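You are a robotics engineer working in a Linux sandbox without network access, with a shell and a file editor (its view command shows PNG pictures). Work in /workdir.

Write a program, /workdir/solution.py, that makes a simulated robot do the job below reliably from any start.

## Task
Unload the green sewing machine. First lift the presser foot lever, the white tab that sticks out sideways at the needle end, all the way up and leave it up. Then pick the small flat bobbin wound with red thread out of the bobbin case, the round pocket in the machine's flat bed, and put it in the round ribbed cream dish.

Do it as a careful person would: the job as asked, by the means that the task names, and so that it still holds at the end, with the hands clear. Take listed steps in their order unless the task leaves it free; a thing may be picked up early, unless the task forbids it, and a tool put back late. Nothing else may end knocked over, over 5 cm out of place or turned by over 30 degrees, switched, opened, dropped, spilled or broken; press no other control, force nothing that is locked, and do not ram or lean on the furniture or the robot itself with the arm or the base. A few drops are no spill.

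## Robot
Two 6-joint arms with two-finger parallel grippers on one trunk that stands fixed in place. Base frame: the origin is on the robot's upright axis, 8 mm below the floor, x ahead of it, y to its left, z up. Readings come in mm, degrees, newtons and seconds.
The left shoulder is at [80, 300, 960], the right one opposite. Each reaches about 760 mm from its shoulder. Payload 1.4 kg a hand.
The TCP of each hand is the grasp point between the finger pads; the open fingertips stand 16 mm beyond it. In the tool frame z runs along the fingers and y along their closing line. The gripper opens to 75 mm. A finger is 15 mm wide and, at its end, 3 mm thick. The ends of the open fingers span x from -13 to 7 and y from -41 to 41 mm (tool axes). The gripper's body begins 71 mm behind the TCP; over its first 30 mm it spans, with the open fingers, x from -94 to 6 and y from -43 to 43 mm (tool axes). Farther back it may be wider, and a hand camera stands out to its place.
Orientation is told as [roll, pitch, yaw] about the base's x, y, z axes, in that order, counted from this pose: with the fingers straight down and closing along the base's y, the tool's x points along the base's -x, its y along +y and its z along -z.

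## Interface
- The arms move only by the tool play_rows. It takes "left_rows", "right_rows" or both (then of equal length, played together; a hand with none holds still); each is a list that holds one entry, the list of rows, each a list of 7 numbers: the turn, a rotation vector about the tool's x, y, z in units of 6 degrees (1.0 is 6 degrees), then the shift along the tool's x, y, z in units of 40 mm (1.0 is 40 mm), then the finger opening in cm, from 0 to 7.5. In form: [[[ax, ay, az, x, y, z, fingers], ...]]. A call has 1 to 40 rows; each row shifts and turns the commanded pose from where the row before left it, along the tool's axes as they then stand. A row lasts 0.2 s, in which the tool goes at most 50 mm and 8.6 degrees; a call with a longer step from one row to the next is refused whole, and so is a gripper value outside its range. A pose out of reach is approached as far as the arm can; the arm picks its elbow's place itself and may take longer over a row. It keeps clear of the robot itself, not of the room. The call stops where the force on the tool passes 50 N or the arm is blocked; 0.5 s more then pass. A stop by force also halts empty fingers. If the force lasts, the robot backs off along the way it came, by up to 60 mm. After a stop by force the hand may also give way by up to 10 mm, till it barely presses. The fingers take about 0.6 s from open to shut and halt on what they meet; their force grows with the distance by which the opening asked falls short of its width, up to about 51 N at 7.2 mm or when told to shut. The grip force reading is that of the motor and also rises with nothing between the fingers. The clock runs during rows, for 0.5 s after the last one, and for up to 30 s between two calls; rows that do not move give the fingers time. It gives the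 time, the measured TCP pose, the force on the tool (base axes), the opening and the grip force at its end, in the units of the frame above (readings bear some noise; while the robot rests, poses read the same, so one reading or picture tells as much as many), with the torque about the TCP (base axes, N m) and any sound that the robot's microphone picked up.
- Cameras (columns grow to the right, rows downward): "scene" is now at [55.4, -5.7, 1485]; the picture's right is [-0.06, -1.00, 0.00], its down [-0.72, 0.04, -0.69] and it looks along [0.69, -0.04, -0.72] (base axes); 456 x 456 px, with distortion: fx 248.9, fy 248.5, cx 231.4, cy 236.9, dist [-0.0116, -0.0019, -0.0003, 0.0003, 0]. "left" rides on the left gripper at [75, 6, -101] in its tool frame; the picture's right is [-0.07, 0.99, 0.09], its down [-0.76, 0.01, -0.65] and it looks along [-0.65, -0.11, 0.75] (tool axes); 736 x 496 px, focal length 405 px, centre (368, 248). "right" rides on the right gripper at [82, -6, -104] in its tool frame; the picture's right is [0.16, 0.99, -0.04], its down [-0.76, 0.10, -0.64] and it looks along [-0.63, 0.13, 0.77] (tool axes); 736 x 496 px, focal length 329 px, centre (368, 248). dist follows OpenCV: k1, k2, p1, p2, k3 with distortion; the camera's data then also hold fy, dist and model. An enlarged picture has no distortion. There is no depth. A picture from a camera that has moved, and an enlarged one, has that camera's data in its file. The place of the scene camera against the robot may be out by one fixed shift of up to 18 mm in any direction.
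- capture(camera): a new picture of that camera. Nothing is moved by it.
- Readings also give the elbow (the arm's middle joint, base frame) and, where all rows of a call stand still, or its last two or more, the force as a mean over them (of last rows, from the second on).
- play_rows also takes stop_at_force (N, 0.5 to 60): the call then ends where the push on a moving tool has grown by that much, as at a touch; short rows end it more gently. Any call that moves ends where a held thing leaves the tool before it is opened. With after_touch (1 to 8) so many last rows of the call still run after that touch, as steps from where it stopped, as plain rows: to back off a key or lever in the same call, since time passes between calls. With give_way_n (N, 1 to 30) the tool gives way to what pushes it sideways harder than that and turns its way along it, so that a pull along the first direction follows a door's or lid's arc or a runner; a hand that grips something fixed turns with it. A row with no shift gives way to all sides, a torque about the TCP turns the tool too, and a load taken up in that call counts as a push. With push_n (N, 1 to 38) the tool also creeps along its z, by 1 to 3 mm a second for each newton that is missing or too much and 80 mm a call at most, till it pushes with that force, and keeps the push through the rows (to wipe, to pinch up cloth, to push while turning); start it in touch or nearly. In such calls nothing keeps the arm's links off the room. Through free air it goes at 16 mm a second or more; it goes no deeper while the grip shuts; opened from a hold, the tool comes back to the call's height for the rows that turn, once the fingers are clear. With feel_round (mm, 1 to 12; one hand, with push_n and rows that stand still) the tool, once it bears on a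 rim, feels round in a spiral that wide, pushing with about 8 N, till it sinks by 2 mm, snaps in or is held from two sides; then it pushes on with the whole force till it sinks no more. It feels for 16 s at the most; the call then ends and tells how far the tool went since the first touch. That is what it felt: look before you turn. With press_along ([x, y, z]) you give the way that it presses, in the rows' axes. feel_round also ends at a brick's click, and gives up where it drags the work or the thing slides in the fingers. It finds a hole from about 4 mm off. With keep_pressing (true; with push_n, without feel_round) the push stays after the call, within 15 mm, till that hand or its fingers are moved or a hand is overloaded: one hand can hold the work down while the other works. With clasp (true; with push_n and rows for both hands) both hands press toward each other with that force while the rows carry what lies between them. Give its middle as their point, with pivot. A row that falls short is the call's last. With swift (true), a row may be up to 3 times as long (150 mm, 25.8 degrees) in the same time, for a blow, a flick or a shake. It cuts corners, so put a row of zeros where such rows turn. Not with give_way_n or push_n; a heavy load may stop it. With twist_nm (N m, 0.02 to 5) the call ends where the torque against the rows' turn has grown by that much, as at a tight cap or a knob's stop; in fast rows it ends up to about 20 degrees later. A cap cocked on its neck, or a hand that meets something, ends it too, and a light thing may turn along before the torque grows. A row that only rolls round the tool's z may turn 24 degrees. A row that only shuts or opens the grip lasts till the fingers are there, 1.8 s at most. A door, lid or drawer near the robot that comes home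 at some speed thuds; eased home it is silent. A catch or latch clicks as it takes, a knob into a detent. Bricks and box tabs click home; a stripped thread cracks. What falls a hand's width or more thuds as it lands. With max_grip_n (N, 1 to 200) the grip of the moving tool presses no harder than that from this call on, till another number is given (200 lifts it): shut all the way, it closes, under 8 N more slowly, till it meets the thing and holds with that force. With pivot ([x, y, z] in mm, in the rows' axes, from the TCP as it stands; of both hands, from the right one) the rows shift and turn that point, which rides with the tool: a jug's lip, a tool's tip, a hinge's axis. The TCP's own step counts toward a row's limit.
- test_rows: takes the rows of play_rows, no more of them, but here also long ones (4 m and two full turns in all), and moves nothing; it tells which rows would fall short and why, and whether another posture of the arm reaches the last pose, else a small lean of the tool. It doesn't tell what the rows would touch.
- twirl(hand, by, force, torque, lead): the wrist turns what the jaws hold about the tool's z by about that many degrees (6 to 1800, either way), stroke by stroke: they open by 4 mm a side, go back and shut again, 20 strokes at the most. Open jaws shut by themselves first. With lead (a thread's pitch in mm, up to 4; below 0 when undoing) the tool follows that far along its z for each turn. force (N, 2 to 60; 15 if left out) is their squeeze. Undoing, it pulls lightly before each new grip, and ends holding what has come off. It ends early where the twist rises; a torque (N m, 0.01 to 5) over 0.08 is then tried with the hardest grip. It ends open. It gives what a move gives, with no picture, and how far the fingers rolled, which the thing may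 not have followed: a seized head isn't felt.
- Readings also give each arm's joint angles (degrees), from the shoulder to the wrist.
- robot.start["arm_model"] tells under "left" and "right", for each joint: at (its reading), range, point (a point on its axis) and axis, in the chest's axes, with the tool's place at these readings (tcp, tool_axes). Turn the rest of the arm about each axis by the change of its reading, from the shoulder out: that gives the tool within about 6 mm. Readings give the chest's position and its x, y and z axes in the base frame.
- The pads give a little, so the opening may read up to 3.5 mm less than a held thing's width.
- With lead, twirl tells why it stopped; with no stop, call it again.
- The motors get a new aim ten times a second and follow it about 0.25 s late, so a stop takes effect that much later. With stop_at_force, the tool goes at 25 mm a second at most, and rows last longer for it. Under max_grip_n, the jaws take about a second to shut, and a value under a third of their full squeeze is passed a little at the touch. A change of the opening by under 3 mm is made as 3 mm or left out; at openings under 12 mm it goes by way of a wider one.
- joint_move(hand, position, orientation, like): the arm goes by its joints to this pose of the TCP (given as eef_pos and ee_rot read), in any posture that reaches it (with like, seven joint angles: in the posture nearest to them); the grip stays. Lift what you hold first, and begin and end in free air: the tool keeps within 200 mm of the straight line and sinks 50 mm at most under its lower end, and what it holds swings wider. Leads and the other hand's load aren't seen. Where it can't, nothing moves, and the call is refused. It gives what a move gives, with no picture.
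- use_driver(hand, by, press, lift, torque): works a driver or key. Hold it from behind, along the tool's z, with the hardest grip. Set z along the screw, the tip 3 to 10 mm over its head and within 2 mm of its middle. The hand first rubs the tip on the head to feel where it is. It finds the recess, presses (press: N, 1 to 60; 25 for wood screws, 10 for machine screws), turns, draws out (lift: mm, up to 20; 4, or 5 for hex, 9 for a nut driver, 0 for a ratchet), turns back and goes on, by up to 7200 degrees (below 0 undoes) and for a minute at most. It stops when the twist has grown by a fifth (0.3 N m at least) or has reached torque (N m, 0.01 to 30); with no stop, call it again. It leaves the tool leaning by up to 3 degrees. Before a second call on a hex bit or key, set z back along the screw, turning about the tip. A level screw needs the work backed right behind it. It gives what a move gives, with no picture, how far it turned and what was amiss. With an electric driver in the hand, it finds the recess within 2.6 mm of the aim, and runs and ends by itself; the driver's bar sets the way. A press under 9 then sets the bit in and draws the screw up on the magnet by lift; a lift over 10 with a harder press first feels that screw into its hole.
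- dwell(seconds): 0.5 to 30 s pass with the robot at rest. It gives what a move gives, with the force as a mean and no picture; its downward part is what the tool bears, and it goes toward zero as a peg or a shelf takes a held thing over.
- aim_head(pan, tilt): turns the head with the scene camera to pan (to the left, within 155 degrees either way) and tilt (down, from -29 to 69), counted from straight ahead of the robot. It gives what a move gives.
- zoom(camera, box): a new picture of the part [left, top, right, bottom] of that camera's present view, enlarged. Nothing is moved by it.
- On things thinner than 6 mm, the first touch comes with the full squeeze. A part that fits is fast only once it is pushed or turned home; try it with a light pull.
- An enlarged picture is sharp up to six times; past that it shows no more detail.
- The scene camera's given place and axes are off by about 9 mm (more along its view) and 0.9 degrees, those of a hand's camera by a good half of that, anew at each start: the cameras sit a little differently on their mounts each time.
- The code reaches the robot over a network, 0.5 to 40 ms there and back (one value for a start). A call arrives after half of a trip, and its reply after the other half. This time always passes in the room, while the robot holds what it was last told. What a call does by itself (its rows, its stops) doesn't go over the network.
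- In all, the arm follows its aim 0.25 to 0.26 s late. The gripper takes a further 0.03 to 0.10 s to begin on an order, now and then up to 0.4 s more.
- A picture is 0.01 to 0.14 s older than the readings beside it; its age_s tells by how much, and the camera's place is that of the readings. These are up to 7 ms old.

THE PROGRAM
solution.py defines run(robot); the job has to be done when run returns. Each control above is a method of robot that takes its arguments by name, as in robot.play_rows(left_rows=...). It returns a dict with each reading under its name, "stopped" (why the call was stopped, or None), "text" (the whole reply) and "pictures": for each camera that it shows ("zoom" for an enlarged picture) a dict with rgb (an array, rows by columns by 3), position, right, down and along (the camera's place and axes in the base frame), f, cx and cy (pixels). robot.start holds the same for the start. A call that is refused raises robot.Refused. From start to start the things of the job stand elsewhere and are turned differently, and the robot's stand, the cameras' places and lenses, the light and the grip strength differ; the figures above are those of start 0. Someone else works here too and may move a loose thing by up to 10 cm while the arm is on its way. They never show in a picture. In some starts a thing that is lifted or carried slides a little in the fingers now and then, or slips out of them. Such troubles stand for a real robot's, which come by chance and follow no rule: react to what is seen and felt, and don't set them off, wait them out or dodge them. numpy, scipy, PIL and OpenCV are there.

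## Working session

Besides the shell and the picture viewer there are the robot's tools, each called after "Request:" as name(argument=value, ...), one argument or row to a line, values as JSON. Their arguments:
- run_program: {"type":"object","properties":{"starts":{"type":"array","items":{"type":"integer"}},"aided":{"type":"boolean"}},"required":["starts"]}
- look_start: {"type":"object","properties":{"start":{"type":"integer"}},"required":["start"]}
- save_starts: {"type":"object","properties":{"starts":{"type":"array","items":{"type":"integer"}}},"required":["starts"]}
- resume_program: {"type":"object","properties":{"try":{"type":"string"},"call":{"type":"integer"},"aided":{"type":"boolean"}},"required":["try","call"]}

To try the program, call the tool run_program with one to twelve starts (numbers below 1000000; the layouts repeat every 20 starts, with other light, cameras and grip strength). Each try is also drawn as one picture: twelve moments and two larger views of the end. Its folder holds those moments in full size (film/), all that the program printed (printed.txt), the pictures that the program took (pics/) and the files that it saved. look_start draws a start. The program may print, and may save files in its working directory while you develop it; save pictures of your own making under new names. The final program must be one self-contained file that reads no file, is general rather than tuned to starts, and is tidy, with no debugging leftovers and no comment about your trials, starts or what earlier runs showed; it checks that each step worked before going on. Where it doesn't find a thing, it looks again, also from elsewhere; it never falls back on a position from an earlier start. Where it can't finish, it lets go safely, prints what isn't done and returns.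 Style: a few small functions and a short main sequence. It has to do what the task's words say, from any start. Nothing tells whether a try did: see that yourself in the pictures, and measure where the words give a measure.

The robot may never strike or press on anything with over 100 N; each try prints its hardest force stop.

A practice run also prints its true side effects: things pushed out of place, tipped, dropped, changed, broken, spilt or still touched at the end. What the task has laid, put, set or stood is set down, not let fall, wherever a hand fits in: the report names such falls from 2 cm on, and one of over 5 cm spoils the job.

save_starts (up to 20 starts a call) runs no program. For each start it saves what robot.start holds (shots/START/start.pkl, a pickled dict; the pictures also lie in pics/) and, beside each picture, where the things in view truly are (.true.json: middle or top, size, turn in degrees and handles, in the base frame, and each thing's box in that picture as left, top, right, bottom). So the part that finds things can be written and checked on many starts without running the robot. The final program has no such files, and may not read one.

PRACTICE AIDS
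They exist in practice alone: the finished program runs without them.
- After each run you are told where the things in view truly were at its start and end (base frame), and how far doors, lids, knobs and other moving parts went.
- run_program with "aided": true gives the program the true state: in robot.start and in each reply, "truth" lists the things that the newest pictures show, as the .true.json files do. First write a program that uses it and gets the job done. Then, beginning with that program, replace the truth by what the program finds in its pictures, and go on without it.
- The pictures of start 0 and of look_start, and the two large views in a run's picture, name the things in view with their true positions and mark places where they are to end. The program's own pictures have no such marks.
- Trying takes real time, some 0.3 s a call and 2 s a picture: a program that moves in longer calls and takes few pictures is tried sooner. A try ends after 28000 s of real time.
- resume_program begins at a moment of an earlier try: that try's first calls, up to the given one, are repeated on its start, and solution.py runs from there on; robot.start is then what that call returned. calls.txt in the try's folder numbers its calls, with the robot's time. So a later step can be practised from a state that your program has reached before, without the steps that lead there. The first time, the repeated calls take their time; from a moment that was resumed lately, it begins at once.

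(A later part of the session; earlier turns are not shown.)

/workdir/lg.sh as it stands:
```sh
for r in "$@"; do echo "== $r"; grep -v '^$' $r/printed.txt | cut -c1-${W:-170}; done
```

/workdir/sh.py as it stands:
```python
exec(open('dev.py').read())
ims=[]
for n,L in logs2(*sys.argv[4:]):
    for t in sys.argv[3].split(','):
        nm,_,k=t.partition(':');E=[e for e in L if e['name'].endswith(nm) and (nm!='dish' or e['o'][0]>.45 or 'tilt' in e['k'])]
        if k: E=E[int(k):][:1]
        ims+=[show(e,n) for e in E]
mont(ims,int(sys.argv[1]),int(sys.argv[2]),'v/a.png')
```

Request:
run_program(
  starts=[32,33,34,36,37,38,39,40,41,43,47,49],
)

```text
start 32: the program ran to its end; ended at 33 s after 29 calls; force stops 0; side effects: none; picture: runs/012_start32/film.png
truly, at the start (base frame, mm): presser foot lever middle [762.0, 432.0, 882.0], slid to 13.2 (shut 0.0, open 13.0); ramekin middle [628.0, 227.0, 806.0], turned 113.0 degrees; stiff leather strap middle [599.0, 456.0, 783.0], turned -57.0 degrees
truly, at the end (base frame, mm): presser foot lever middle [762.0, 432.0, 895.0], slid to 0.0 (shut 0.0, open 13.0); wound bobbin middle [757.0, 258.0, 841.0], turned 130.0 degrees; ramekin middle [628.0, 227.0, 806.0], turned 113.0 degrees; stiff leather strap middle [599.0, 456.0, 783.0], turned -57.0 degrees
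truly, parts that move: presser foot lever slides from 0 (shut) to 13 (open) mm: 13.2 at the start, -0 to 13.2 on the way, 0 at the end; needle bar slides from 0 (shut) to 19 (open) mm: -0 at the start, -0 to -0 on the way, -0 at the end; sewing run key slides from 0 (shut) to 3 (open) mm: -0 at the start, -0 to -0 on the way, -0 at the end; stitch length dial turns from 0 (shut) to 120 (open) degrees: 0 at the start, 0 to 0 on the way, 0 at the end; sewing machine switch slides from 0 (shut) to 22 (open) mm: -0 at the start, -0 to -0 on the way, -0 at the end; hand wheel turns from 0 (shut) to 360 (open) degrees: -0 at the start, -0 to -0 on the way, -0 at the end

start 33: the program ran to its end; ended at 87 s after 66 calls; force stops 0; side effects: none; picture: runs/012_start33/film.png
truly, at the start (base frame, mm): presser foot lever middle [444.0, 479.0, 876.0], slid to 13.2 (shut 0.0, open 13.0); wound bobbin middle [574.0, 363.0, 836.0], turned 179.0 degrees; ramekin middle [351.0, 208.0, 799.0], turned 116.0 degrees; needle bar middle [481.0, 459.0, 890.0], slid to -0.0 (shut 0.0, open 19.0); stiff leather strap middle [244.0, 346.0, 778.0], turned -50.0 degrees; sewing machine middle [585.0, 463.0, 912.0], turned -1.0 degrees; potted money plant middle [196.0, 646.0, 902.0], turned 56.0 degrees; hand wheel middle [787.0, 480.0, 981.0], turned to -0.0 degrees (shut 0.0, open 360.0)
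truly, at the end (base frame, mm): presser foot lever middle [446.0, 481.0, 890.0], slid to 0.0 (shut 0.0, open 13.0); wound bobbin middle [353.0, 206.0, 790.0], turned 162.0 degrees; ramekin middle [351.0, 208.0, 799.0], turned 116.0 degrees; stiff leather strap middle [244.0, 346.0, 778.0], turned -50.0 degrees
truly, parts that move: presser foot lever slides from 0 (shut) to 13 (open) mm: 13.2 at the start, -0 to 13.2 on the way, 0 at the end; needle bar slides from 0 (shut) to 19 (open) mm: -0 at the start, -0 to -0 on the way, -0 at the end; hand wheel turns from 0 (shut) to 360 (open) degrees: -0 at the start, -0 to -0 on the way, -0 at the end; sewing machine switch slides from 0 (shut) to 22 (open) mm: -0 at the start, -0 to -0 on the way, -0 at the end; bobbin winder switch slides from 0 (shut) to 22 (open) mm: 0 at the start, 0 to 0 on the way, 0 at the end; sewing run key slides from 0 (shut) to 3 (open) mm: -0 at the start, -0 to -0 on the way, -0 at the end; stitch length dial turns from 0 (shut) to 120 (open) degrees: 0 at the start, 0 to 0 on the way, 0 at the end; left craft sideboard door turns from 0 (shut) to 100 (open) degrees: 0 at the start, 0 to 0 on the way, 0 at the end

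start 34: the program ran to its end; ended at 74 s after 59 calls; force stops 0; side effects: none; picture: runs/012_start34/film.png
truly, at the start (base frame, mm): presser foot lever middle [704.0, 103.0, 874.0], slid to 13.2 (shut 0.0, open 13.0); wound bobbin middle [705.0, -71.0, 834.0], turned 132.0 degrees; ramekin middle [532.0, -62.0, 799.0], turned 127.0 degrees; stiff leather strap middle [519.0, 190.0, 775.0], turned -99.0 degrees; potted money plant middle [694.0, 329.0, 899.0], turned -73.0 degrees; book middle [470.0, 591.0, 764.0], turned -50.0 degrees; book middle [470.0, 592.0, 727.0], turned -48.0 degrees; book middle [470.0, 591.0, 698.0], turned -50.0 degrees; book middle [469.0, 592.0, 669.0], turned -48.0 degrees; sewing machine switch middle [778.0, -214.0, 792.0], slid to -0.0 (shut 0.0, open 22.0)
truly, at the end (base frame, mm): presser foot lever middle [707.0, 105.0, 887.0], slid to 0.0 (shut 0.0, open 13.0); wound bobbin middle [525.0, -68.0, 789.0], turned 126.0 degrees; ramekin middle [532.0, -62.0, 799.0], turned 127.0 degrees; stiff leather strap middle [519.0, 190.0, 775.0], turned -99.0 degrees; potted money plant middle [694.0, 329.0, 899.0], turned -73.0 degrees; book middle [470.0, 591.0, 764.0], turned -50.0 degrees; book middle [470.0, 592.0, 727.0], turned -48.0 degrees; book middle [470.0, 591.0, 698.0], turned -50.0 degrees; book middle [469.0, 592.0, 669.0], turned -48.0 degrees; needle bar middle [716.0, 64.0, 888.0], slid to -0.0 (shut 0.0, open 19.0); sewing machine switch middle [777.0, -213.0, 792.0], slid to -0.0 (shut 0.0, open 22.0); empty bobbin middle [811.0, -392.0, 780.0], turned -48.0 degrees
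truly, parts that move: presser foot lever slides from 0 (shut) to 13 (open) mm: 13.2 at the start, 0 to 13.2 on the way, 0 at the end; sewing machine switch slides from 0 (shut) to 22 (open) mm: -0 at the start, -0 to -0 on the way, -0 at the end; needle bar slides from 0 (shut) to 19 (open) mm: -0 at the start, -0 to -0 on the way, -0 at the end; sewing run key slides from 0 (shut) to 3 (open) mm: -0 at the start, -0 to -0 on the way, -0 at the end; stitch length dial turns from 0 (shut) to 120 (open) degrees: 0 at the start, 0 to 0 on the way, 0 at the end; hand wheel turns from 0 (shut) to 360 (open) degrees: -0 at the start, -0 to -0 on the way, -0 at the end; left craft sideboard door turns from 0 (shut) to 100 (open) degrees: 0 at the start, 0 to 0 on the way, 0 at the end

start 36: the program ran to its end; ended at 70 s after 53 calls; force stops 0; side effects: none; picture: runs/012_start36/film.png
truly, at the start (base frame, mm): presser foot lever middle [418.0, 462.0, 870.0], slid to 13.2 (shut 0.0, open 13.0); wound bobbin middle [548.0, 347.0, 830.0], turned 180.0 degrees; ramekin middle [407.0, 197.0, 795.0], turned 105.0 degrees; needle bar middle [455.0, 443.0, 884.0], slid to -0.0 (shut 0.0, open 19.0); stiff leather strap middle [271.0, 359.0, 771.0], turned -10.0 degrees; sewing machine middle [559.0, 447.0, 906.0], turned 0.0 degrees; potted money plant middle [264.0, 603.0, 895.0], turned 39.0 degrees; hand wheel middle [761.0, 467.0, 975.0], turned to -0.0 degrees (shut 0.0, open 360.0)
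truly, at the end (base frame, mm): presser foot lever middle [418.0, 462.0, 883.0], slid to 0.0 (shut 0.0, open 13.0); wound bobbin middle [548.0, 347.0, 830.0], turned 180.0 degrees; stiff leather strap middle [271.0, 359.0, 771.0], turned -10.0 degrees
truly, parts that move: presser foot lever slides from 0 (shut) to 13 (open) mm: 13.2 at the start, -0 to 13.2 on the way, 0 at the end; needle bar slides from 0 (shut) to 19 (open) mm: -0 at the start, -0 to -0 on the way, -0 at the end; hand wheel turns from 0 (shut) to 360 (open) degrees: -0 at the start, -0 to -0 on the way, -0 at the end; sewing machine switch slides from 0 (shut) to 22 (open) mm: -0 at the start, -0 to -0 on the way, -0 at the end; bobbin winder switch slides from 0 (shut) to 22 (open) mm: 0 at the start, 0 to 0 on the way, 0 at the end; stitch length dial turns from 0 (shut) to 120 (open) degrees: 0 at the start, 0 to 0 on the way, 0 at the end; sewing run key slides from 0 (shut) to 3 (open) mm: -0 at the start, -0 to -0 on the way, -0 at the end

start 37: the program ran to its end; ended at 32 s after 28 calls; force stops 0; side effects: none; picture: runs/012_start37/film.png
truly, at the start (base frame, mm): presser foot lever middle [714.0, 59.0, 882.0], slid to 13.2 (shut 0.0, open 13.0); wound bobbin middle [745.0, -112.0, 842.0], turned 142.0 degrees; ramekin middle [502.0, -87.0, 806.0], turned -99.0 degrees; stiff leather strap middle [494.0, 103.0, 783.0], turned -28.0 degrees; potted money plant middle [672.0, 291.0, 907.0], turned -8.0 degrees; book middle [398.0, 498.0, 765.0], turned -39.0 degrees; book middle [397.0, 499.0, 729.0], turned -38.0 degrees; book middle [398.0, 498.0, 701.0], turned -40.0 degrees; book middle [396.0, 499.0, 675.0], turned -38.0 degrees; book middle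 [270.0, 562.0, 1057.0], turned -38.0 degrees; book middle [248.0, 587.0, 1062.0], turned -38.0 degrees; book middle [220.0, 604.0, 1059.0], turned -38.0 degrees
truly, at the end (base frame, mm): presser foot lever middle [716.0, 60.0, 895.0], slid to 0.0 (shut 0.0, open 13.0); wound bobbin middle [746.0, -111.0, 842.0], turned 141.0 degrees; ramekin middle [502.0, -87.0, 806.0], turned -99.0 degrees; stiff leather strap middle [494.0, 103.0, 783.0], turned -28.0 degrees; potted money plant middle [672.0, 291.0, 907.0], turned -8.0 degrees; book middle [398.0, 498.0, 765.0], turned -39.0 degrees; book middle [397.0, 499.0, 729.0], turned -38.0 degrees; book middle [398.0, 498.0, 701.0], turned -40.0 degrees; book middle [396.0, 499.0, 675.0], turned -38.0 degrees; book middle [270.0, 562.0, 1057.0], turned -38.0 degrees; needle bar middle [732.0, 22.0, 895.0], slid to -0.0 (shut 0.0, open 19.0); book middle [248.0, 587.0, 1062.0], turned -38.0 degrees; book middle [220.0, 604.0, 1059.0], turned -38.0 degrees
truly, parts that move: presser foot lever slides from 0 (shut) to 13 (open) mm: 13.2 at the start, 0 to 13.2 on the way, 0 at the end; needle bar slides from 0 (shut) to 19 (open) mm: -0 at the start, -0 to -0 on the way, -0 at the end; sewing run key slides from 0 (shut) to 3 (open) mm: -0 at the start, -0 to -0 on the way, -0 at the end; stitch length dial turns from 0 (shut) to 120 (open) degrees: 0 at the start, 0 to 0 on the way, 0 at the end; sewing machine switch slides from 0 (shut) to 22 (open) mm: -0 at the start, -0 to -0 on the way, -0 at the end; hand wheel turns from 0 (shut) to 360 (open) degrees: -0 at the start, -0 to -0 on the way, -0 at the end

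start 38: the program ran to its end; ended at 45 s after 34 calls; force stops 0; side effects: none; picture: runs/012_start38/film.png
truly, at the start (base frame, mm): presser foot lever middle [631.0, 148.0, 875.0], slid to 13.2 (shut 0.0, open 13.0); wound bobbin middle [656.0, -24.0, 835.0], turned 140.0 degrees; ramekin middle [346.0, 22.0, 798.0], turned -125.0 degrees; potted money plant middle [559.0, 366.0, 900.0], turned -56.0 degrees; stiff leather strap middle [456.0, 130.0, 776.0], turned -17.0 degrees; needle bar middle [646.0, 109.0, 888.0], slid to -0.0 (shut 0.0, open 19.0); book middle [331.0, 598.0, 759.0], turned -41.0 degrees; book middle [330.0, 599.0, 724.0], turned -40.0 degrees; book middle [331.0, 598.0, 697.0], turned -42.0 degrees; book middle [329.0, 600.0, 669.0], turned -40.0 degrees; sewing machine switch middle [748.0, -156.0, 792.0], slid to -0.0 (shut 0.0, open 22.0); sewing run key middle [684.0, 40.0, 994.0], slid to -0.0 (shut 0.0, open 3.0); empty bobbin middle [805.0, -327.0, 780.0], turned -40.0 degrees; thread spool middle [817.0, -216.0, 797.0], turned -57.0 degrees; sewing machine middle [729.0, 46.0, 910.0], turned -40.0 degrees; book middle [205.0, 667.0, 1051.0], turned -40.0 degrees
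truly, at the end (base frame, mm): presser foot lever middle [631.0, 149.0, 888.0], slid to 0.0 (shut 0.0, open 13.0); wound bobbin middle [657.0, -23.0, 835.0], turned 140.0 degrees; ramekin middle [346.0, 22.0, 798.0], turned -125.0 degrees; potted money plant middle [559.0, 366.0, 900.0], turned -56.0 degrees; stiff leather strap middle [456.0, 130.0, 776.0], turned -17.0 degrees; needle bar middle [647.0, 110.0, 888.0], slid to -0.0 (shut 0.0, open 19.0); book middle [331.0, 598.0, 759.0], turned -41.0 degrees; book middle [330.0, 599.0, 724.0], turned -40.0 degrees; book middle [331.0, 598.0, 697.0], turned -42.0 degrees; book middle [329.0, 600.0, 669.0], turned -40.0 degrees; sewing machine switch middle [748.0, -155.0, 792.0], slid to -0.0 (shut 0.0, open 22.0); sewing run key middle [685.0, 40.0, 994.0], slid to -0.0 (shut 0.0, open 3.0); empty bobbin middle [805.0, -327.0, 780.0], turned -40.0 degrees; thread spool middle [817.0, -216.0, 797.0], turned -57.0 degrees; sewing machine middle [729.0, 46.0, 910.0], turned -40.0 degrees; book middle [205.0, 667.0, 1051.0], turned -40.0 degrees
truly, parts that move: presser foot lever slides from 0 (shut) to 13 (open) mm: 13.2 at the start, -0 to 13.2 on the way, 0 at the end; needle bar slides from 0 (shut) to 19 (open) mm: -0 at the start, -0 to -0 on the way, -0 at the end; sewing machine switch slides from 0 (shut) to 22 (open) mm: -0 at the start, -0 to -0 on the way, -0 at the end; sewing run key slides from 0 (shut) to 3 (open) mm: -0 at the start, -0 to -0 on the way, -0 at the end; stitch length dial turns from 0 (shut) to 120 (open) degrees: 0 at the start, 0 to 0 on the way, 0 at the end; hand wheel turns from 0 (shut) to 360 (open) degrees: -0 at the start, -0 to -0 on the way, -0 at the end

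start 39: the program ran to its end; ended at 47 s after 35 calls; force stops 0; side effects: none; picture: runs/012_start39/film.png
truly, at the start (base frame, mm): presser foot lever middle [783.0, 30.0, 884.0], slid to 13.2 (shut 0.0, open 13.0); wound bobbin middle [682.0, -112.0, 844.0], turned 96.0 degrees; ramekin middle [517.0, 8.0, 807.0], turned -67.0 degrees; sewing machine switch middle [657.0, -270.0, 802.0], slid to -0.0 (shut 0.0, open 22.0); full bobbin middle [585.0, -484.0, 790.0], turned -84.0 degrees; stiff leather strap middle [624.0, 164.0, 785.0], turned -47.0 degrees; thread spool middle [659.0, -416.0, 806.0], turned -84.0 degrees; stitch length dial middle [753.0, -255.0, 909.0], turned to 0.0 degrees (shut 0.0, open 120.0); thread spool middle [517.0, -352.0, 482.0], turned -74.0 degrees; sewing run key middle [746.0, -85.0, 1004.0], slid to -0.0 (shut 0.0, open 3.0); sewing machine middle [783.0, -111.0, 920.0], turned -84.0 degrees; hand wheel middle [824.0, -310.0, 989.0], turned to -0.0 degrees (shut 0.0, open 360.0); thread spool middle [548.0, -402.0, 482.0], turned -116.0 degrees
truly, at the end (base frame, mm): presser foot lever middle [785.0, 30.0, 897.0], slid to 0.0 (shut 0.0, open 13.0); wound bobbin middle [684.0, -111.0, 844.0], turned 96.0 degrees; ramekin middle [517.0, 8.0, 807.0], turned -67.0 degrees; empty bobbin middle [580.0, -434.0, 790.0], turned -84.0 degrees; sewing machine switch middle [658.0, -269.0, 802.0], slid to -0.0 (shut 0.0, open 22.0); full bobbin middle [585.0, -484.0, 790.0], turned -84.0 degrees; stiff leather strap middle [624.0, 164.0, 785.0], turned -47.0 degrees; thread spool middle [659.0, -416.0, 806.0], turned -84.0 degrees; thread spool middle [663.0, -460.0, 806.0], turned -84.0 degrees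; thread spool middle [668.0, -505.0, 806.0], turned -84.0 degrees; stitch length dial middle [754.0, -255.0, 909.0], turned to 0.0 degrees (shut 0.0, open 120.0); thread spool middle [517.0, -352.0, 482.0], turned -74.0 degrees; sewing run key middle [748.0, -85.0, 1004.0], slid to -0.0 (shut 0.0, open 3.0); sewing machine middle [784.0, -111.0, 920.0], turned -84.0 degrees; hand wheel middle [824.0, -310.0, 989.0], turned to -0.0 degrees (shut 0.0, open 360.0); thread spool middle [548.0, -402.0, 482.0], turned -116.0 degrees
truly, parts that move: presser foot lever slides from 0 (shut) to 13 (open) mm: 13.2 at the start, -0 to 13.2 on the way, 0 at the end; sewing machine switch slides from 0 (shut) to 22 (open) mm: -0 at the start, -0 to -0 on the way, -0 at the end; stitch length dial turns from 0 (shut) to 120 (open) degrees: 0 at the start, 0 to 0 on the way, 0 at the end; sewing run key slides from 0 (shut) to 3 (open) mm: -0 at the start, -0 to -0 on the way, -0 at the end; hand wheel turns from 0 (shut) to 360 (open) degrees: -0 at the start, -0 to -0 on the way, -0 at the end; bobbin winder switch slides from 0 (shut) to 22 (open) mm: 0 at the start, 0 to 0 on the way, 0 at the end; needle bar slides from 0 (shut) to 19 (open) mm: -0 at the start, -0 to -0 on the way, -0 at the end

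start 40: the program ran to its end; ended at 44 s after 35 calls; force stops 0; side effects: none; picture: runs/012_start40/film.png
truly, at the start (base frame, mm): presser foot lever middle [781.0, -22.0, 888.0], slid to 13.2 (shut 0.0, open 13.0); ramekin middle [530.0, -101.0, 811.0], turned 142.0 degrees; empty bobbin middle [549.0, -473.0, 794.0], turned -88.0 degrees; full bobbin middle [551.0, -523.0, 794.0], turned -88.0 degrees; thread spool middle [630.0, -504.0, 810.0], turned -88.0 degrees; stiff leather strap middle [660.0, 144.0, 789.0], turned -63.0 degrees; stitch length dial middle [733.0, -305.0, 913.0], turned to 0.0 degrees (shut 0.0, open 120.0); thread spool middle [632.0, -549.0, 810.0], turned -88.0 degrees; sewing run key middle [737.0, -135.0, 1008.0], slid to -0.0 (shut 0.0, open 3.0); sewing machine middle [772.0, -164.0, 924.0], turned -88.0 degrees; hand wheel middle [800.0, -365.0, 993.0], turned to -0.0 degrees (shut 0.0, open 360.0)
truly, at the end (base frame, mm): presser foot lever middle [782.0, -23.0, 901.0], slid to 0.0 (shut 0.0, open 13.0); wound bobbin middle [672.0, -157.0, 848.0], turned 92.0 degrees; ramekin middle [530.0, -101.0, 811.0], turned 142.0 degrees; empty bobbin middle [549.0, -473.0, 794.0], turned -88.0 degrees; sewing machine switch middle [637.0, -314.0, 806.0], slid to -0.0 (shut 0.0, open 22.0); full bobbin middle [551.0, -523.0, 794.0], turned -88.0 degrees; thread spool middle [628.0, -459.0, 810.0], turned -88.0 degrees; thread spool middle [630.0, -504.0, 810.0], turned -88.0 degrees; stiff leather strap middle [660.0, 144.0, 789.0], turned -63.0 degrees; stitch length dial middle [734.0, -305.0, 913.0], turned to 0.0 degrees (shut 0.0, open 120.0); thread spool middle [632.0, -549.0, 810.0],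 turned -88.0 degrees; sewing run key middle [738.0, -135.0, 1008.0], slid to -0.0 (shut 0.0, open 3.0); sewing machine middle [773.0, -164.0, 924.0], turned -88.0 degrees; hand wheel middle [800.0, -365.0, 993.0], turned to 0.0 degrees (shut 0.0, open 360.0); needle bar middle [764.0, -60.0, 902.0], slid to -0.0 (shut 0.0, open 19.0)
truly, parts that move: presser foot lever slides from 0 (shut) to 13 (open) mm: 13.2 at the start, 0 to 13.2 on the way, 0 at the end; stitch length dial turns from 0 (shut) to 120 (open) degrees: 0 at the start, 0 to 0 on the way, 0 at the end; sewing run key slides from 0 (shut) to 3 (open) mm: -0 at the start, -0 to -0 on the way, -0 at the end; hand wheel turns from 0 (shut) to 360 (open) degrees: -0 at the start, -0 to -0 on the way, 0 at the end; sewing machine switch slides from 0 (shut) to 22 (open) mm: -0 at the start, -0 to -0 on the way, -0 at the end; bobbin winder switch slides from 0 (shut) to 22 (open) mm: 0 at the start, 0 to 0 on the way, 0 at the end; needle bar slides from 0 (shut) to 19 (open) mm: -0 at the start, -0 to -0 on the way, -0 at the end

start 41: the program ran to its end; ended at 99 s after 77 calls; force stops 0; side effects: none; picture: runs/012_start41/film.png
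truly, at the start (base frame, mm): presser foot lever middle [467.0, 459.0, 874.0], slid to 13.2 (shut 0.0, open 13.0); wound bobbin middle [583.0, 330.0, 834.0], turned 173.0 degrees; ramekin middle [505.0, 205.0, 797.0], turned -121.0 degrees; needle bar middle [501.0, 435.0, 888.0], slid to -0.0 (shut 0.0, open 19.0); stiff leather strap middle [259.0, 371.0, 775.0], turned -38.0 degrees; sewing machine middle [605.0, 428.0, 910.0], turned -7.0 degrees; potted money plant middle [286.0, 626.0, 899.0], turned -7.0 degrees; stitch length dial middle [739.0, 367.0, 899.0], turned to 0.0 degrees (shut 0.0, open 120.0); sewing machine switch middle [732.0, 270.0, 792.0], slid to -0.0 (shut 0.0, open 22.0); hand wheel middle [808.0, 424.0, 979.0], turned to -0.0 degrees (shut 0.0, open 360.0)
truly, at the end (base frame, mm): presser foot lever middle [467.0, 459.0, 887.0], slid to 0.0 (shut 0.0, open 13.0); wound bobbin middle [506.0, 204.0, 788.0], turned 166.0 degrees; ramekin middle [505.0, 205.0, 797.0], turned -121.0 degrees; stiff leather strap middle [259.0, 371.0, 775.0], turned -38.0 degrees
truly, parts that move: presser foot lever slides from 0 (shut) to 13 (open) mm: 13.2 at the start, -0 to 13.2 on the way, 0 at the end; needle bar slides from 0 (shut) to 19 (open) mm: -0 at the start, -0 to -0 on the way, -0 at the end; stitch length dial turns from 0 (shut) to 120 (open) degrees: 0 at the start, 0 to 0 on the way, 0 at the end; sewing machine switch slides from 0 (shut) to 22 (open) mm: -0 at the start, -0 to -0 on the way, -0 at the end; hand wheel turns from 0 (shut) to 360 (open) degrees: -0 at the start, -0 to -0 on the way, 0 at the end; bobbin winder switch slides from 0 (shut) to 22 (open) mm: 0 at the start, 0 to 0 on the way, 0 at the end; sewing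 run key slides from 0 (shut) to 3 (open) mm: -0 at the start, -0 to -0 on the way, -0 at the end; left craft sideboard door turns from 0 (shut) to 100 (open) degrees: 0 at the start, 0 to 0 on the way, 0 at the end

start 43: the program ran to its end; ended at 79 s after 61 calls; force stops 0; side effects: none; picture: runs/012_start43/film.png
truly, at the start (base frame, mm): presser foot lever middle [779.0, 2.0, 888.0], slid to 13.2 (shut 0.0, open 13.0); wound bobbin middle [660.0, -125.0, 848.0], turned 88.0 degrees; ramekin middle [526.0, -46.0, 810.0], turned -4.0 degrees; empty bobbin middle [516.0, -431.0, 793.0], turned -92.0 degrees; full bobbin middle [514.0, -481.0, 793.0], turned -92.0 degrees; sewing machine switch middle [614.0, -279.0, 805.0], slid to -0.0 (shut 0.0, open 22.0); thread spool middle [594.0, -468.0, 810.0], turned -92.0 degrees; thread spool middle [593.0, -513.0, 810.0], turned -92.0 degrees; stitch length dial middle [712.0, -277.0, 912.0], turned to 0.0 degrees (shut 0.0, open 120.0); stiff leather strap middle [681.0, 179.0, 789.0], turned -146.0 degrees; hand wheel middle [774.0, -341.0, 992.0], turned to -0.0 degrees (shut 0.0, open 360.0); sewing machine middle [760.0, -139.0, 923.0], turned -92.0 degrees; sewing run key middle [727.0, -107.0, 1007.0], slid to -0.0 (shut 0.0, open 3.0); top craft sideboard drawer middle [618.0, -594.0, 655.0], slid to 0.0 (shut 0.0, open 359.0); craft paint pot middle [587.0, -204.0, 498.0], turned -138.0 degrees
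truly, at the end (base frame, mm): presser foot lever middle [781.0, 1.0, 901.0], slid to 0.0 (shut 0.0, open 13.0); wound bobbin middle [528.0, -43.0, 801.0], turned 105.0 degrees; ramekin middle [526.0, -46.0, 810.0], turned -4.0 degrees; empty bobbin middle [516.0, -431.0, 793.0], turned -92.0 degrees; full bobbin middle [514.0, -481.0, 793.0], turned -92.0 degrees; sewing machine switch middle [615.0, -278.0, 805.0], slid to -0.0 (shut 0.0, open 22.0); thread spool middle [596.0, -424.0, 810.0], turned -92.0 degrees; thread spool middle [594.0, -468.0, 810.0], turned -92.0 degrees; thread spool middle [593.0, -513.0, 810.0], turned -92.0 degrees; stitch length dial middle [712.0, -277.0, 912.0], turned to 0.0 degrees (shut 0.0, open 120.0); stiff leather strap middle [681.0, 179.0, 789.0], turned -146.0 degrees; hand wheel middle [774.0, -342.0, 992.0], turned to -0.0 degrees (shut 0.0, open 360.0); sewing machine middle [761.0, -139.0, 923.0], turned -92.0 degrees; sewing run key middle [729.0, -108.0, 1007.0], slid to -0.0 (shut 0.0, open 3.0); top craft sideboard drawer middle [618.0, -594.0, 655.0], slid to 0.0 (shut 0.0, open 359.0); craft paint pot middle [587.0, -204.0, 498.0], turned -138.0 degrees
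truly, parts that move: presser foot lever slides from 0 (shut) to 13 (open) mm: 13.2 at the start, -0 to 13.2 on the way, 0 at the end; sewing machine switch slides from 0 (shut) to 22 (open) mm: -0 at the start, -0 to -0 on the way, -0 at the end; stitch length dial turns from 0 (shut) to 120 (open) degrees: 0 at the start, 0 to 0 on the way, 0 at the end; hand wheel turns from 0 (shut) to 360 (open) degrees: -0 at the start, -0 to -0 on the way, -0 at the end; sewing run key slides from 0 (shut) to 3 (open) mm: -0 at the start, -0 to -0 on the way, -0 at the end; top craft sideboard drawer slides from 0 (shut) to 359 (open) mm: 0 at the start, 0 to 0 on the way, 0 at the end; bobbin winder switch slides from 0 (shut) to 22 (open) mm: 0 at the start, 0 to 0 on the way, 0 at the end; needle bar slides from 0 (shut) to 19 (open) mm: -0 at the start, -0 to -0 on the way, -0 at the end

start 47: the program ran to its end; ended at 37 s after 30 calls; force stops 0; side effects: none; picture: runs/012_start47/film.png
truly, at the start (base frame, mm): presser foot lever middle [729.0, 25.0, 884.0], slid to 13.2 (shut 0.0, open 13.0); ramekin middle [558.0, -185.0, 805.0], turned 160.0 degrees; book middle [455.0, 492.0, 772.0], turned -45.0 degrees; book middle [454.0, 492.0, 735.0], turned -43.0 degrees; stiff leather strap middle [486.0, 97.0, 785.0], turned -38.0 degrees; book middle [455.0, 492.0, 708.0], turned -45.0 degrees; book middle [333.0, 567.0, 1051.0], turned -44.0 degrees; book middle [453.0, 493.0, 679.0], turned -43.0 degrees; potted money plant middle [648.0, 224.0, 909.0], turned -55.0 degrees; sewing machine switch middle [828.0, -285.0, 801.0], slid to -0.0 (shut 0.0, open 22.0); book middle [458.0, 489.0, 1258.0], turned -43.0 degrees
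truly, at the end (base frame, mm): presser foot lever middle [729.0, 26.0, 897.0], slid to 0.0 (shut 0.0, open 13.0); wound bobbin middle [745.0, -148.0, 844.0], turned 136.0 degrees; ramekin middle [558.0, -185.0, 805.0], turned 160.0 degrees; book middle [455.0, 492.0, 772.0], turned -45.0 degrees; book middle [454.0, 492.0, 735.0], turned -43.0 degrees; stiff leather strap middle [486.0, 97.0, 785.0], turned -38.0 degrees; book middle [455.0, 492.0, 708.0], turned -45.0 degrees; book middle [333.0, 567.0, 1051.0], turned -44.0 degrees; book middle [453.0, 493.0, 679.0], turned -43.0 degrees; potted money plant middle [648.0, 224.0, 909.0], turned -55.0 degrees; sewing machine switch middle [828.0, -284.0, 801.0], slid to -0.0 (shut 0.0, open 22.0); book middle [458.0, 489.0, 1258.0], turned -43.0 degrees
truly, parts that move: presser foot lever slides from 0 (shut) to 13 (open) mm: 13.2 at the start, 0 to 13.2 on the way, 0 at the end; sewing machine switch slides from 0 (shut) to 22 (open) mm: -0 at the start, -0 to -0 on the way, -0 at the end; needle bar slides from 0 (shut) to 19 (open) mm: -0 at the start, -0 to -0 on the way, -0 at the end; sewing run key slides from 0 (shut) to 3 (open) mm: -0 at the start, -0 to -0 on the way, -0 at the end; stitch length dial turns from 0 (shut) to 120 (open) degrees: 0 at the start, 0 to 0 on the way, 0 at the end; hand wheel turns from 0 (shut) to 360 (open) degrees: -0 at the start, -0 to -0 on the way, -0 at the end

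start 49: the program ran to its end; ended at 69 s after 56 calls; force stops 0; side effects: none; picture: runs/012_start49/film.png
truly, at the start (base frame, mm): presser foot lever middle [715.0, 28.0, 889.0], slid to 13.2 (shut 0.0, open 13.0); wound bobbin middle [735.0, -145.0, 849.0], turned 138.0 degrees; ramekin middle [371.0, -42.0, 810.0], turned -51.0 degrees; stiff leather strap middle [511.0, 27.0, 790.0], turned -59.0 degrees; book middle [430.0, 487.0, 774.0], turned -43.0 degrees; potted money plant middle [705.0, 256.0, 914.0], turned -76.0 degrees; book middle [429.0, 488.0, 739.0], turned -42.0 degrees; book middle [430.0, 487.0, 711.0], turned -43.0 degrees; book middle [429.0, 489.0, 684.0], turned -42.0 degrees; book middle [307.0, 560.0, 1060.0], turned -42.0 degrees; book middle [286.0, 586.0, 1069.0], turned -42.0 degrees; sewing run key middle [765.0, -82.0, 1009.0], slid to -0.0 (shut 0.0, open 3.0)
truly, at the end (base frame, mm): presser foot lever middle [718.0, 30.0, 902.0], slid to 0.0 (shut 0.0, open 13.0); wound bobbin middle [371.0, -39.0, 802.0], turned 160.0 degrees; ramekin middle [378.0, -36.0, 810.0], turned -50.0 degrees; stiff leather strap middle [511.0, 27.0, 790.0], turned -59.0 degrees; book middle [430.0, 487.0, 774.0], turned -43.0 degrees; potted money plant middle [705.0, 256.0, 914.0], turned -76.0 degrees; book middle [429.0, 488.0, 739.0], turned -42.0 degrees; book middle [430.0, 487.0, 711.0], turned -43.0 degrees; book middle [429.0, 489.0, 684.0], turned -42.0 degrees; book middle [307.0, 560.0, 1060.0], turned -42.0 degrees; book middle [286.0, 586.0, 1069.0], turned -42.0 degrees; needle bar middle [732.0, -10.0, 902.0], slid to -0.0 (shut 0.0, open 19.0); sewing machine switch middle [823.0, -279.0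, 807.0], slid to -0.0 (shut 0.0, open 22.0); sewing run key middle [767.0, -81.0, 1009.0], slid to -0.0 (shut 0.0, open 3.0)
truly, parts that move: presser foot lever slides from 0 (shut) to 13 (open) mm: 13.2 at the start, 0 to 13.2 on the way, 0 at the end; sewing run key slides from 0 (shut) to 3 (open) mm: -0 at the start, -0 to -0 on the way, -0 at the end; needle bar slides from 0 (shut) to 19 (open) mm: -0 at the start, -0 to -0 on the way, -0 at the end; sewing machine switch slides from 0 (shut) to 22 (open) mm: -0 at the start, -0 to -0 on the way, -0 at the end; stitch length dial turns from 0 (shut) to 120 (open) degrees: 0 at the start, 0 to 0 on the way, 0 at the end; hand wheel turns from 0 (shut) to 360 (open) degrees: -0 at the start, -0 to -0 on the way, -0 at the end; left craft sideboard door turns from 0 (shut) to 100 (open) degrees: 0 at the start, 0 to 0 on the way, 0 at the end
```

```bash
cd /workdir && for n in 32 33 34 36 37 38 39 40 41 43 47 49; do echo "== $n"; grep -E "tab_rise|red_spots|Not done|find_fingers" runs/012_start$n/printed.txt | cut -c1-60 | sed 's/ up .*//' | tr '\n' ';'; echo; done; python sh.py 4 480 tab_rise 'runs/012*'
```

```text
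== 32
red_spots [];red_spots [];find_fingers 0.92 [2.9,4.5,2.4];tab_rise 9.7;Not done: the lever is not all the way up;red_spots [];red_spots [];
== 33
red_spots [[-103.0,13.6,64.0]];red_spots [[-148.7,-314.0,4.0],[-234.2,-357.6,4.0],[-103.1,1;find_fingers 0.8 [1.3,-3.5,-2.2];tab_rise 10.7;find_fingers 0.96 [0.2,0.2,-0.5];red_spots [[-99.8,15.1,64.0],[-162.2,-343.5,4.0]];red_spots [];red_spots [[-154.2,-305.4,4.0],[-238.7,-347.9,4.0]];
== 34
red_spots [];red_spots [];find_fingers 0.92 [3.9,2.7,-3.4];tab_rise 13.4;red_spots [[-109.9,10.7,64.0]];red_spots [];red_spots [];
== 36
red_spots [[-153.4,-293.9,4.0]];red_spots [];find_fingers 0.78 [1.8,-0.7,1.7];tab_rise 2.2;Not done: the lever is not all the way up;red_spots [];red_spots [];
== 37
red_spots [];red_spots [];find_fingers 0.72 [-1.4,-3.5,2.1];tab_rise 4.5;Not done: the lever is not all the way up;red_spots [];red_spots [];
== 38
red_spots [];red_spots [[-135.7,-257.0,4.0]];find_fingers 0.62 [-1.0,2.8,-5.6];tab_rise 13.0;find_fingers 0.92 [0.7,0.2,-0.3];red_spots [];Not done: the bobbin was not found;red_spots [];red_spots [[-135.8,-256.9,4.0]];
== 39
red_spots [[-105.9,10.9,64.0]];red_spots [[-106.0,11.8,64.0]];find_fingers 0.72 [-5.2,-0.8,1.3];tab_rise 12.5;find_fingers 0.88 [0.8,2.3,-6.8];red_spots [];Not done: the bobbin was not found;red_spots [[-103.9,11.2,64.0]];red_spots [[-104.5,11.4,64.0]];
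== 40
red_spots [[-102.1,10.2,64.0]];red_spots [[-102.5,10.4,64.0]];find_fingers 0.9 [-0.1,4.1,2.4];tab_rise 12.8;find_fingers 0.99 [1.5,4.1,6.6];red_spots [];Not done: the bobbin was not found;red_spots [[-101.4,10.5,64.0]];red_spots [[-101.8,10.6,64.0]];
== 41
red_spots [[-150.8,-299.6,4.0],[-104.1,11.7,64.0]];red_spots [[-149.1,-304.7,4.0]];find_fingers 0.62 [-5.2,1.9,6.5];tab_rise 11.8;find_fingers 0.98 [0.4,0.3,-0.2];red_spots [[-100.4,14.4,64.0]];red_spots [];red_spots [[-165.2,-293.1,4.0]];
== 43
red_spots [[-105.7,9.9,64.0]];red_spots [[-106.2,10.0,64.0]];find_fingers 0.59 [0.5,-1.3,-3.5];tab_rise 10.8;find_fingers 0.98 [4.2,-0.8,-11.7];red_spots [[-106.2,9.6,64.0]];red_spots [[-254.5,102.7,4.0]];red_spots [];
== 47
red_spots [[-146.1,-307.0,4.0]];red_spots [[-149.3,-310.2,4.0]];find_fingers 0.86 [0.2,4.0,2.9];tab_rise 12.2;red_spots [];Not done: the bobbin was not found;red_spots [];red_spots [[-149.3,-310.0,4.0]];
== 49
red_spots [[-104.4,13.2,64.0]];red_spots [[-150.5,-306.7,4.0],[-237.9,-345.0,4.0]];find_fingers 0.78 [1.6,-0.2,-0.9];tab_rise 12.1;find_fingers 0.58 [-3.8,-0.9,5.6];red_spots [[-108.8,15.8,64.0]];red_spots [];red_spots [[-153.5,-290.8,4.0],[-239.8,-328.6,4.0]];
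```

View /workdir/v/a.png

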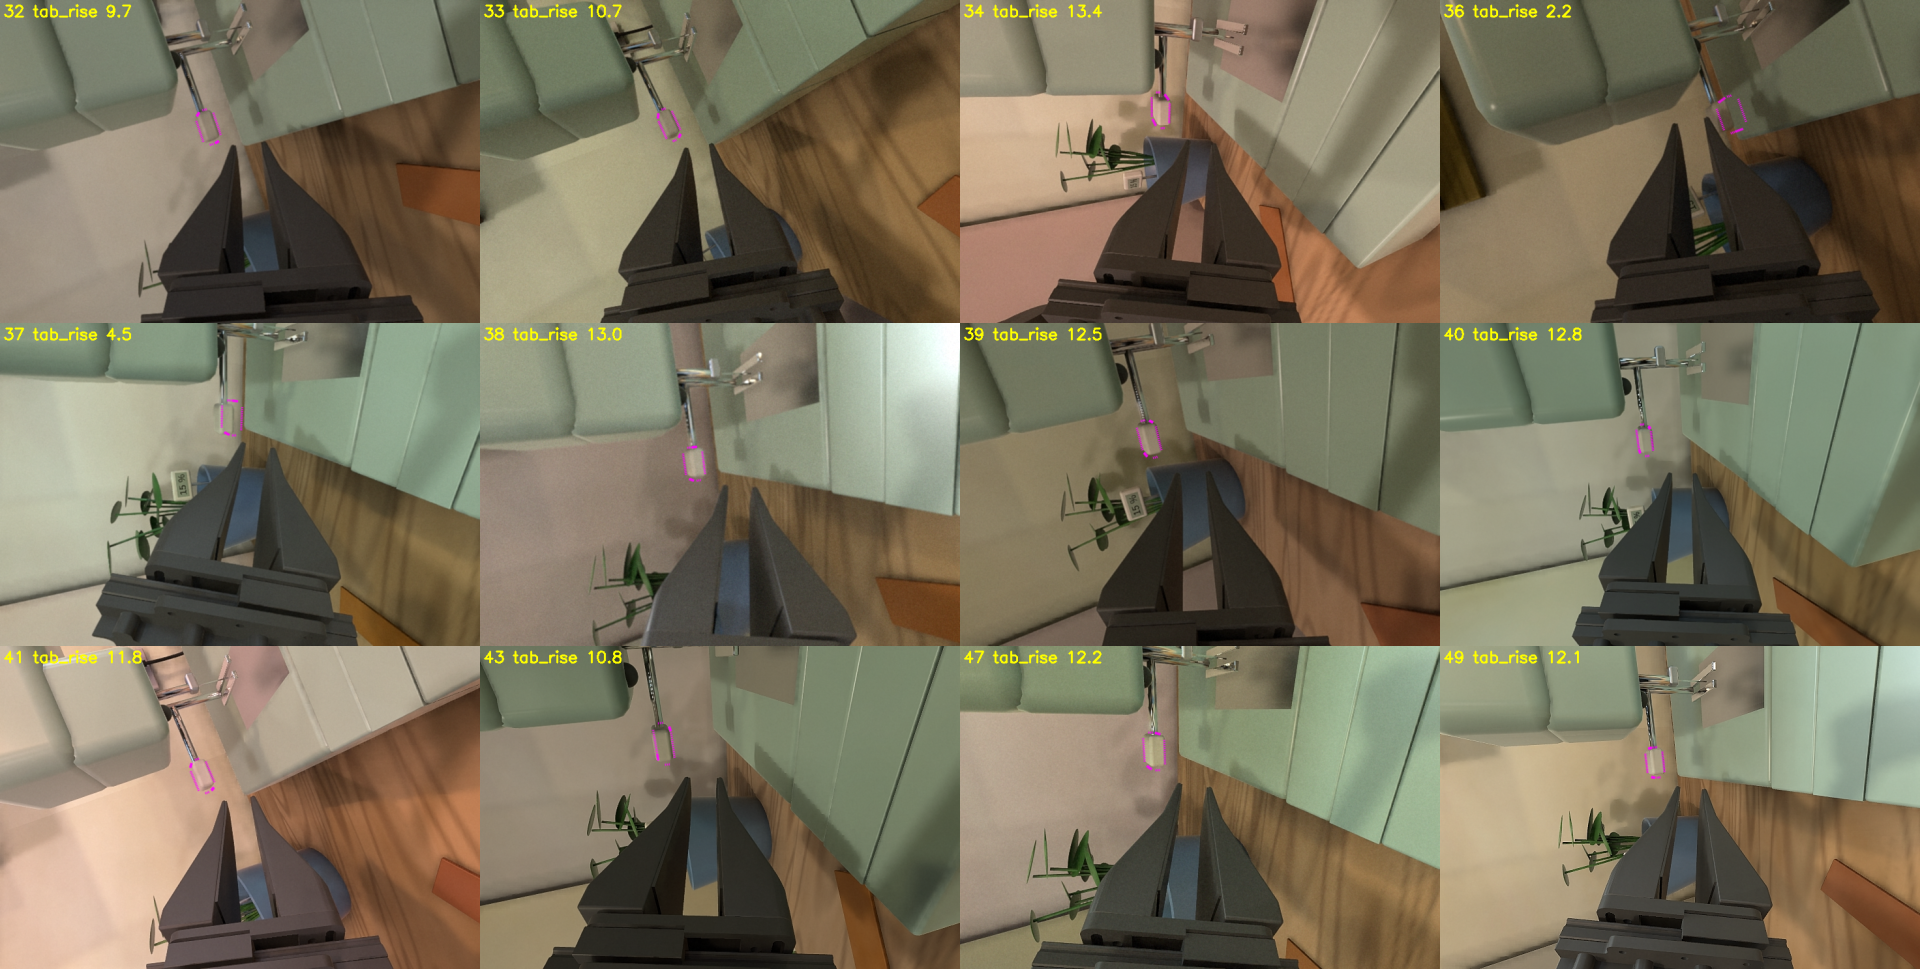

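```bash
cd /workdir && for r in runs/011* runs/012*; do echo -n "${r##*start}: "; grep -E "spread_under" $r/printed.txt | sed 's/.* e \[[^,]*,[^,]*,\([^]]*\)\] w /(\1)/' | tr '\n' ' '; grep -E "find_machine_near" $r/printed.txt | cut -d' ' -f2 | tr '\n' ' '; echo; done; python sh.py 4 480 red_spots:2 'runs/012_start3[489]' 'runs/012_start4*'; W=150 sh lg.sh runs/012_start36 | grep -v find_dish
```

```text
30: (-7.6)22.1  (-9.3)25.7  (-11.1)29.9  (-11.1)30.9  (-8.9)36.7  (-7.1)40.6  (-5.6)44.2  heard:click 0.88 0.86 0.91 0.77 
31: (-7.4)22.0  (-7.9)24.1  (-5.8)29.0  (-4.3)32.9  (-2.6)37.1  heard:click (-2.3)37.4  0.91 0.84 0.83 0.79 
35: (-6.8)21.8  (-7.8)25.2  (-5.7)29.6  (-4.1)33.3  (-3.0)37.1  heard:click (-2.4)37.7  0.89 0.9 0.88 0.82 
32: (-3.6)22.0  (-4.1)25.9  (-4.7)29.9  (-3.4)33.7  heard:click (-3.4)34.2  0.79 0.8 0.75 
33: (-7.2)21.8  (-7.8)24.2  (-6.1)28.9  (-4.5)32.5  (-2.1)37.4  heard:click (-2.1)38.2  0.82 0.76 0.76 0.83 
34: (-6.0)22.1  (-7.5)25.5  (-7.3)26.5  (-4.2)33.3  (-1.0)38.2  heard:click (-1.4)39.5  0.96 0.94 0.92 0.74 
36: (-4.1)22.0  (-4.8)25.9  (-5.1)29.8  (-3.3)33.6  heard:click (-3.3)34.4  0.86 0.83 0.89 
37: (-3.0)21.2  (-0.8)26.3  heard:click (-0.4)27.4  0.85 0.77 0.81 
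38: (-6.9)22.0  (-7.6)24.1  (-5.8)29.0  (-4.0)32.8  (-2.2)37.4  heard:click (-2.1)38.0  0.91 0.86 0.91 0.9 
39: (-6.4)22.0  (-7.0)24.1  (-5.3)28.3  (-3.2)32.5  (-1.1)37.1  heard:click (-1.1)37.4  0.84 0.87 0.83 0.7 
40: (-3.2)22.0  (-4.1)26.0  (-4.5)27.7  (-1.2)32.9  (1.5)38.0  heard:click (2.1)39.4  0.95 0.87 0.88 0.89 
41: (-7.8)21.8  (-8.6)24.3  (-6.9)29.1  (-5.1)33.0  (-3.7)36.2  heard:click 0.85 0.74 0.79 0.8 
43: (-7.5)22.0  (-8.1)24.5  (-4.8)30.2  (-0.9)34.0  heard:click (-1.9)36.7  (-1.8)37.3  0.91 0.9 0.84 0.85 
47: (-2.7)20.2  (0.2)25.3  (2.1)30.3  heard:click (2.6)30.9  0.88 0.86 0.89 0.83 
49: (-5.0)22.0  (-5.5)25.0  (-4.1)28.8  (-2.2)33.0  (-0.2)38.0  heard:click (0.2)39.2  0.91 0.9 0.95 0.86 
== runs/012_start36
find_machine 0.51 [556.3,447.3,770.0] up [0.0,-0.0] yaw 89.8 
  #5 8.1 l travel/send_home [229.7,0.2,998.2] e [-0.3,0.2,-1.8] w 75.0 
find_machine 0.54 [561.1,451.1,766.5] up [-0.0,-0.0] yaw 88.8 
  #12 17.2 l travel/send_home [398.3,299.6,885.1] e [0.9,0.2,-0.0] w 75.0 
find_machine 0.43 [559.4,448.5,767.8] up [0.0,-0.0] yaw 89.5 
  #18 26.5 l travel/send_home [230.9,0.8,997.6] e [0.9,0.8,-2.4] w 75.0 
find_machine 0.59 [554.2,446.5,769.8] up [0.0,-0.0] yaw 90.0 
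red_spots [[-153.4,-293.9,4.0]]
red_spots []
  #28 38.8 l travel/lift_lever [353.9,394.7,925.2] e [1.8,0.8,3.6] w 46.1 
find_fingers 0.78 [1.8,-0.7,1.7] up [30.7,42.7] yaw -38.1 
find_machine_near 0.86 [398.1,463.0,881.7] up [-0.6,1.2] yaw 88.3 
  #32 43.5 l line/reach [388.6,431.5,894.0] e [-0.9,0.6,-0.9] w 0.0 
find_machine_near 0.83 [395.9,467.1,884.9] up [-1.1,0.3] yaw 88.4 
  #34 46.3 l line/reach [390.5,457.9,861.3] e [-1.3,-0.5,-2.8] w 0.0 
  #35 47.3 l reach/lift_lever [392.3,457.7,868.0] e [0.5,-0.7,3.9] w 0.0 
  #36 48.2 l reach/lift_lever [391.1,459.6,862.3] e [-0.7,1.2,-1.8] w 0.0 
  #37 49.1 l reach/lift_lever [391.8,458.5,864.4] e [0.0,0.1,0.3] w 0.0 
  #38 50.2 l fingers/spread_under_tab [389.8,455.5,860.0] e [-2.0,-2.9,-4.1] w 22.0 
  #39 51.2 l fingers/spread_under_tab [389.8,454.5,859.3] e [-2.0,-3.9,-4.8] w 25.9 
  #40 52.1 l fingers/spread_under_tab [389.4,454.7,859.0] e [-2.4,-3.7,-5.1] w 29.8 
  #41 53.0 l fingers/spread_under_tab [389.8,455.4,860.8] e [-2.0,-3.0,-3.3] w 33.6  heard:click
  #42 54.1 l fingers/spread_under_tab [389.8,455.3,860.8] e [-2.0,-3.1,-3.3] w 34.4 
  #43 55.5 l fingers/lift_lever [391.8,456.7,863.4] e [0.0,-1.7,-0.7] w 14.4 
  #44 59.0 l line/lift_lever [381.9,414.1,936.1] e [-0.1,-0.5,-0.2] w 14.4 
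find_machine_near 0.89 [398.3,464.1,884.9] up [-1.0,0.3] yaw 88.0 
tab_rise 2.2
Not done: the lever is not all the way up
  #46 68.5 l travel/send_home [230.5,0.7,998.6] e [0.5,0.7,-1.4] w 14.4 
  #47 69.2 l travel/send_home [230.5,0.7,998.5] e [0.5,0.7,-1.5] w 14.4 
red_spots []
red_spots []
```

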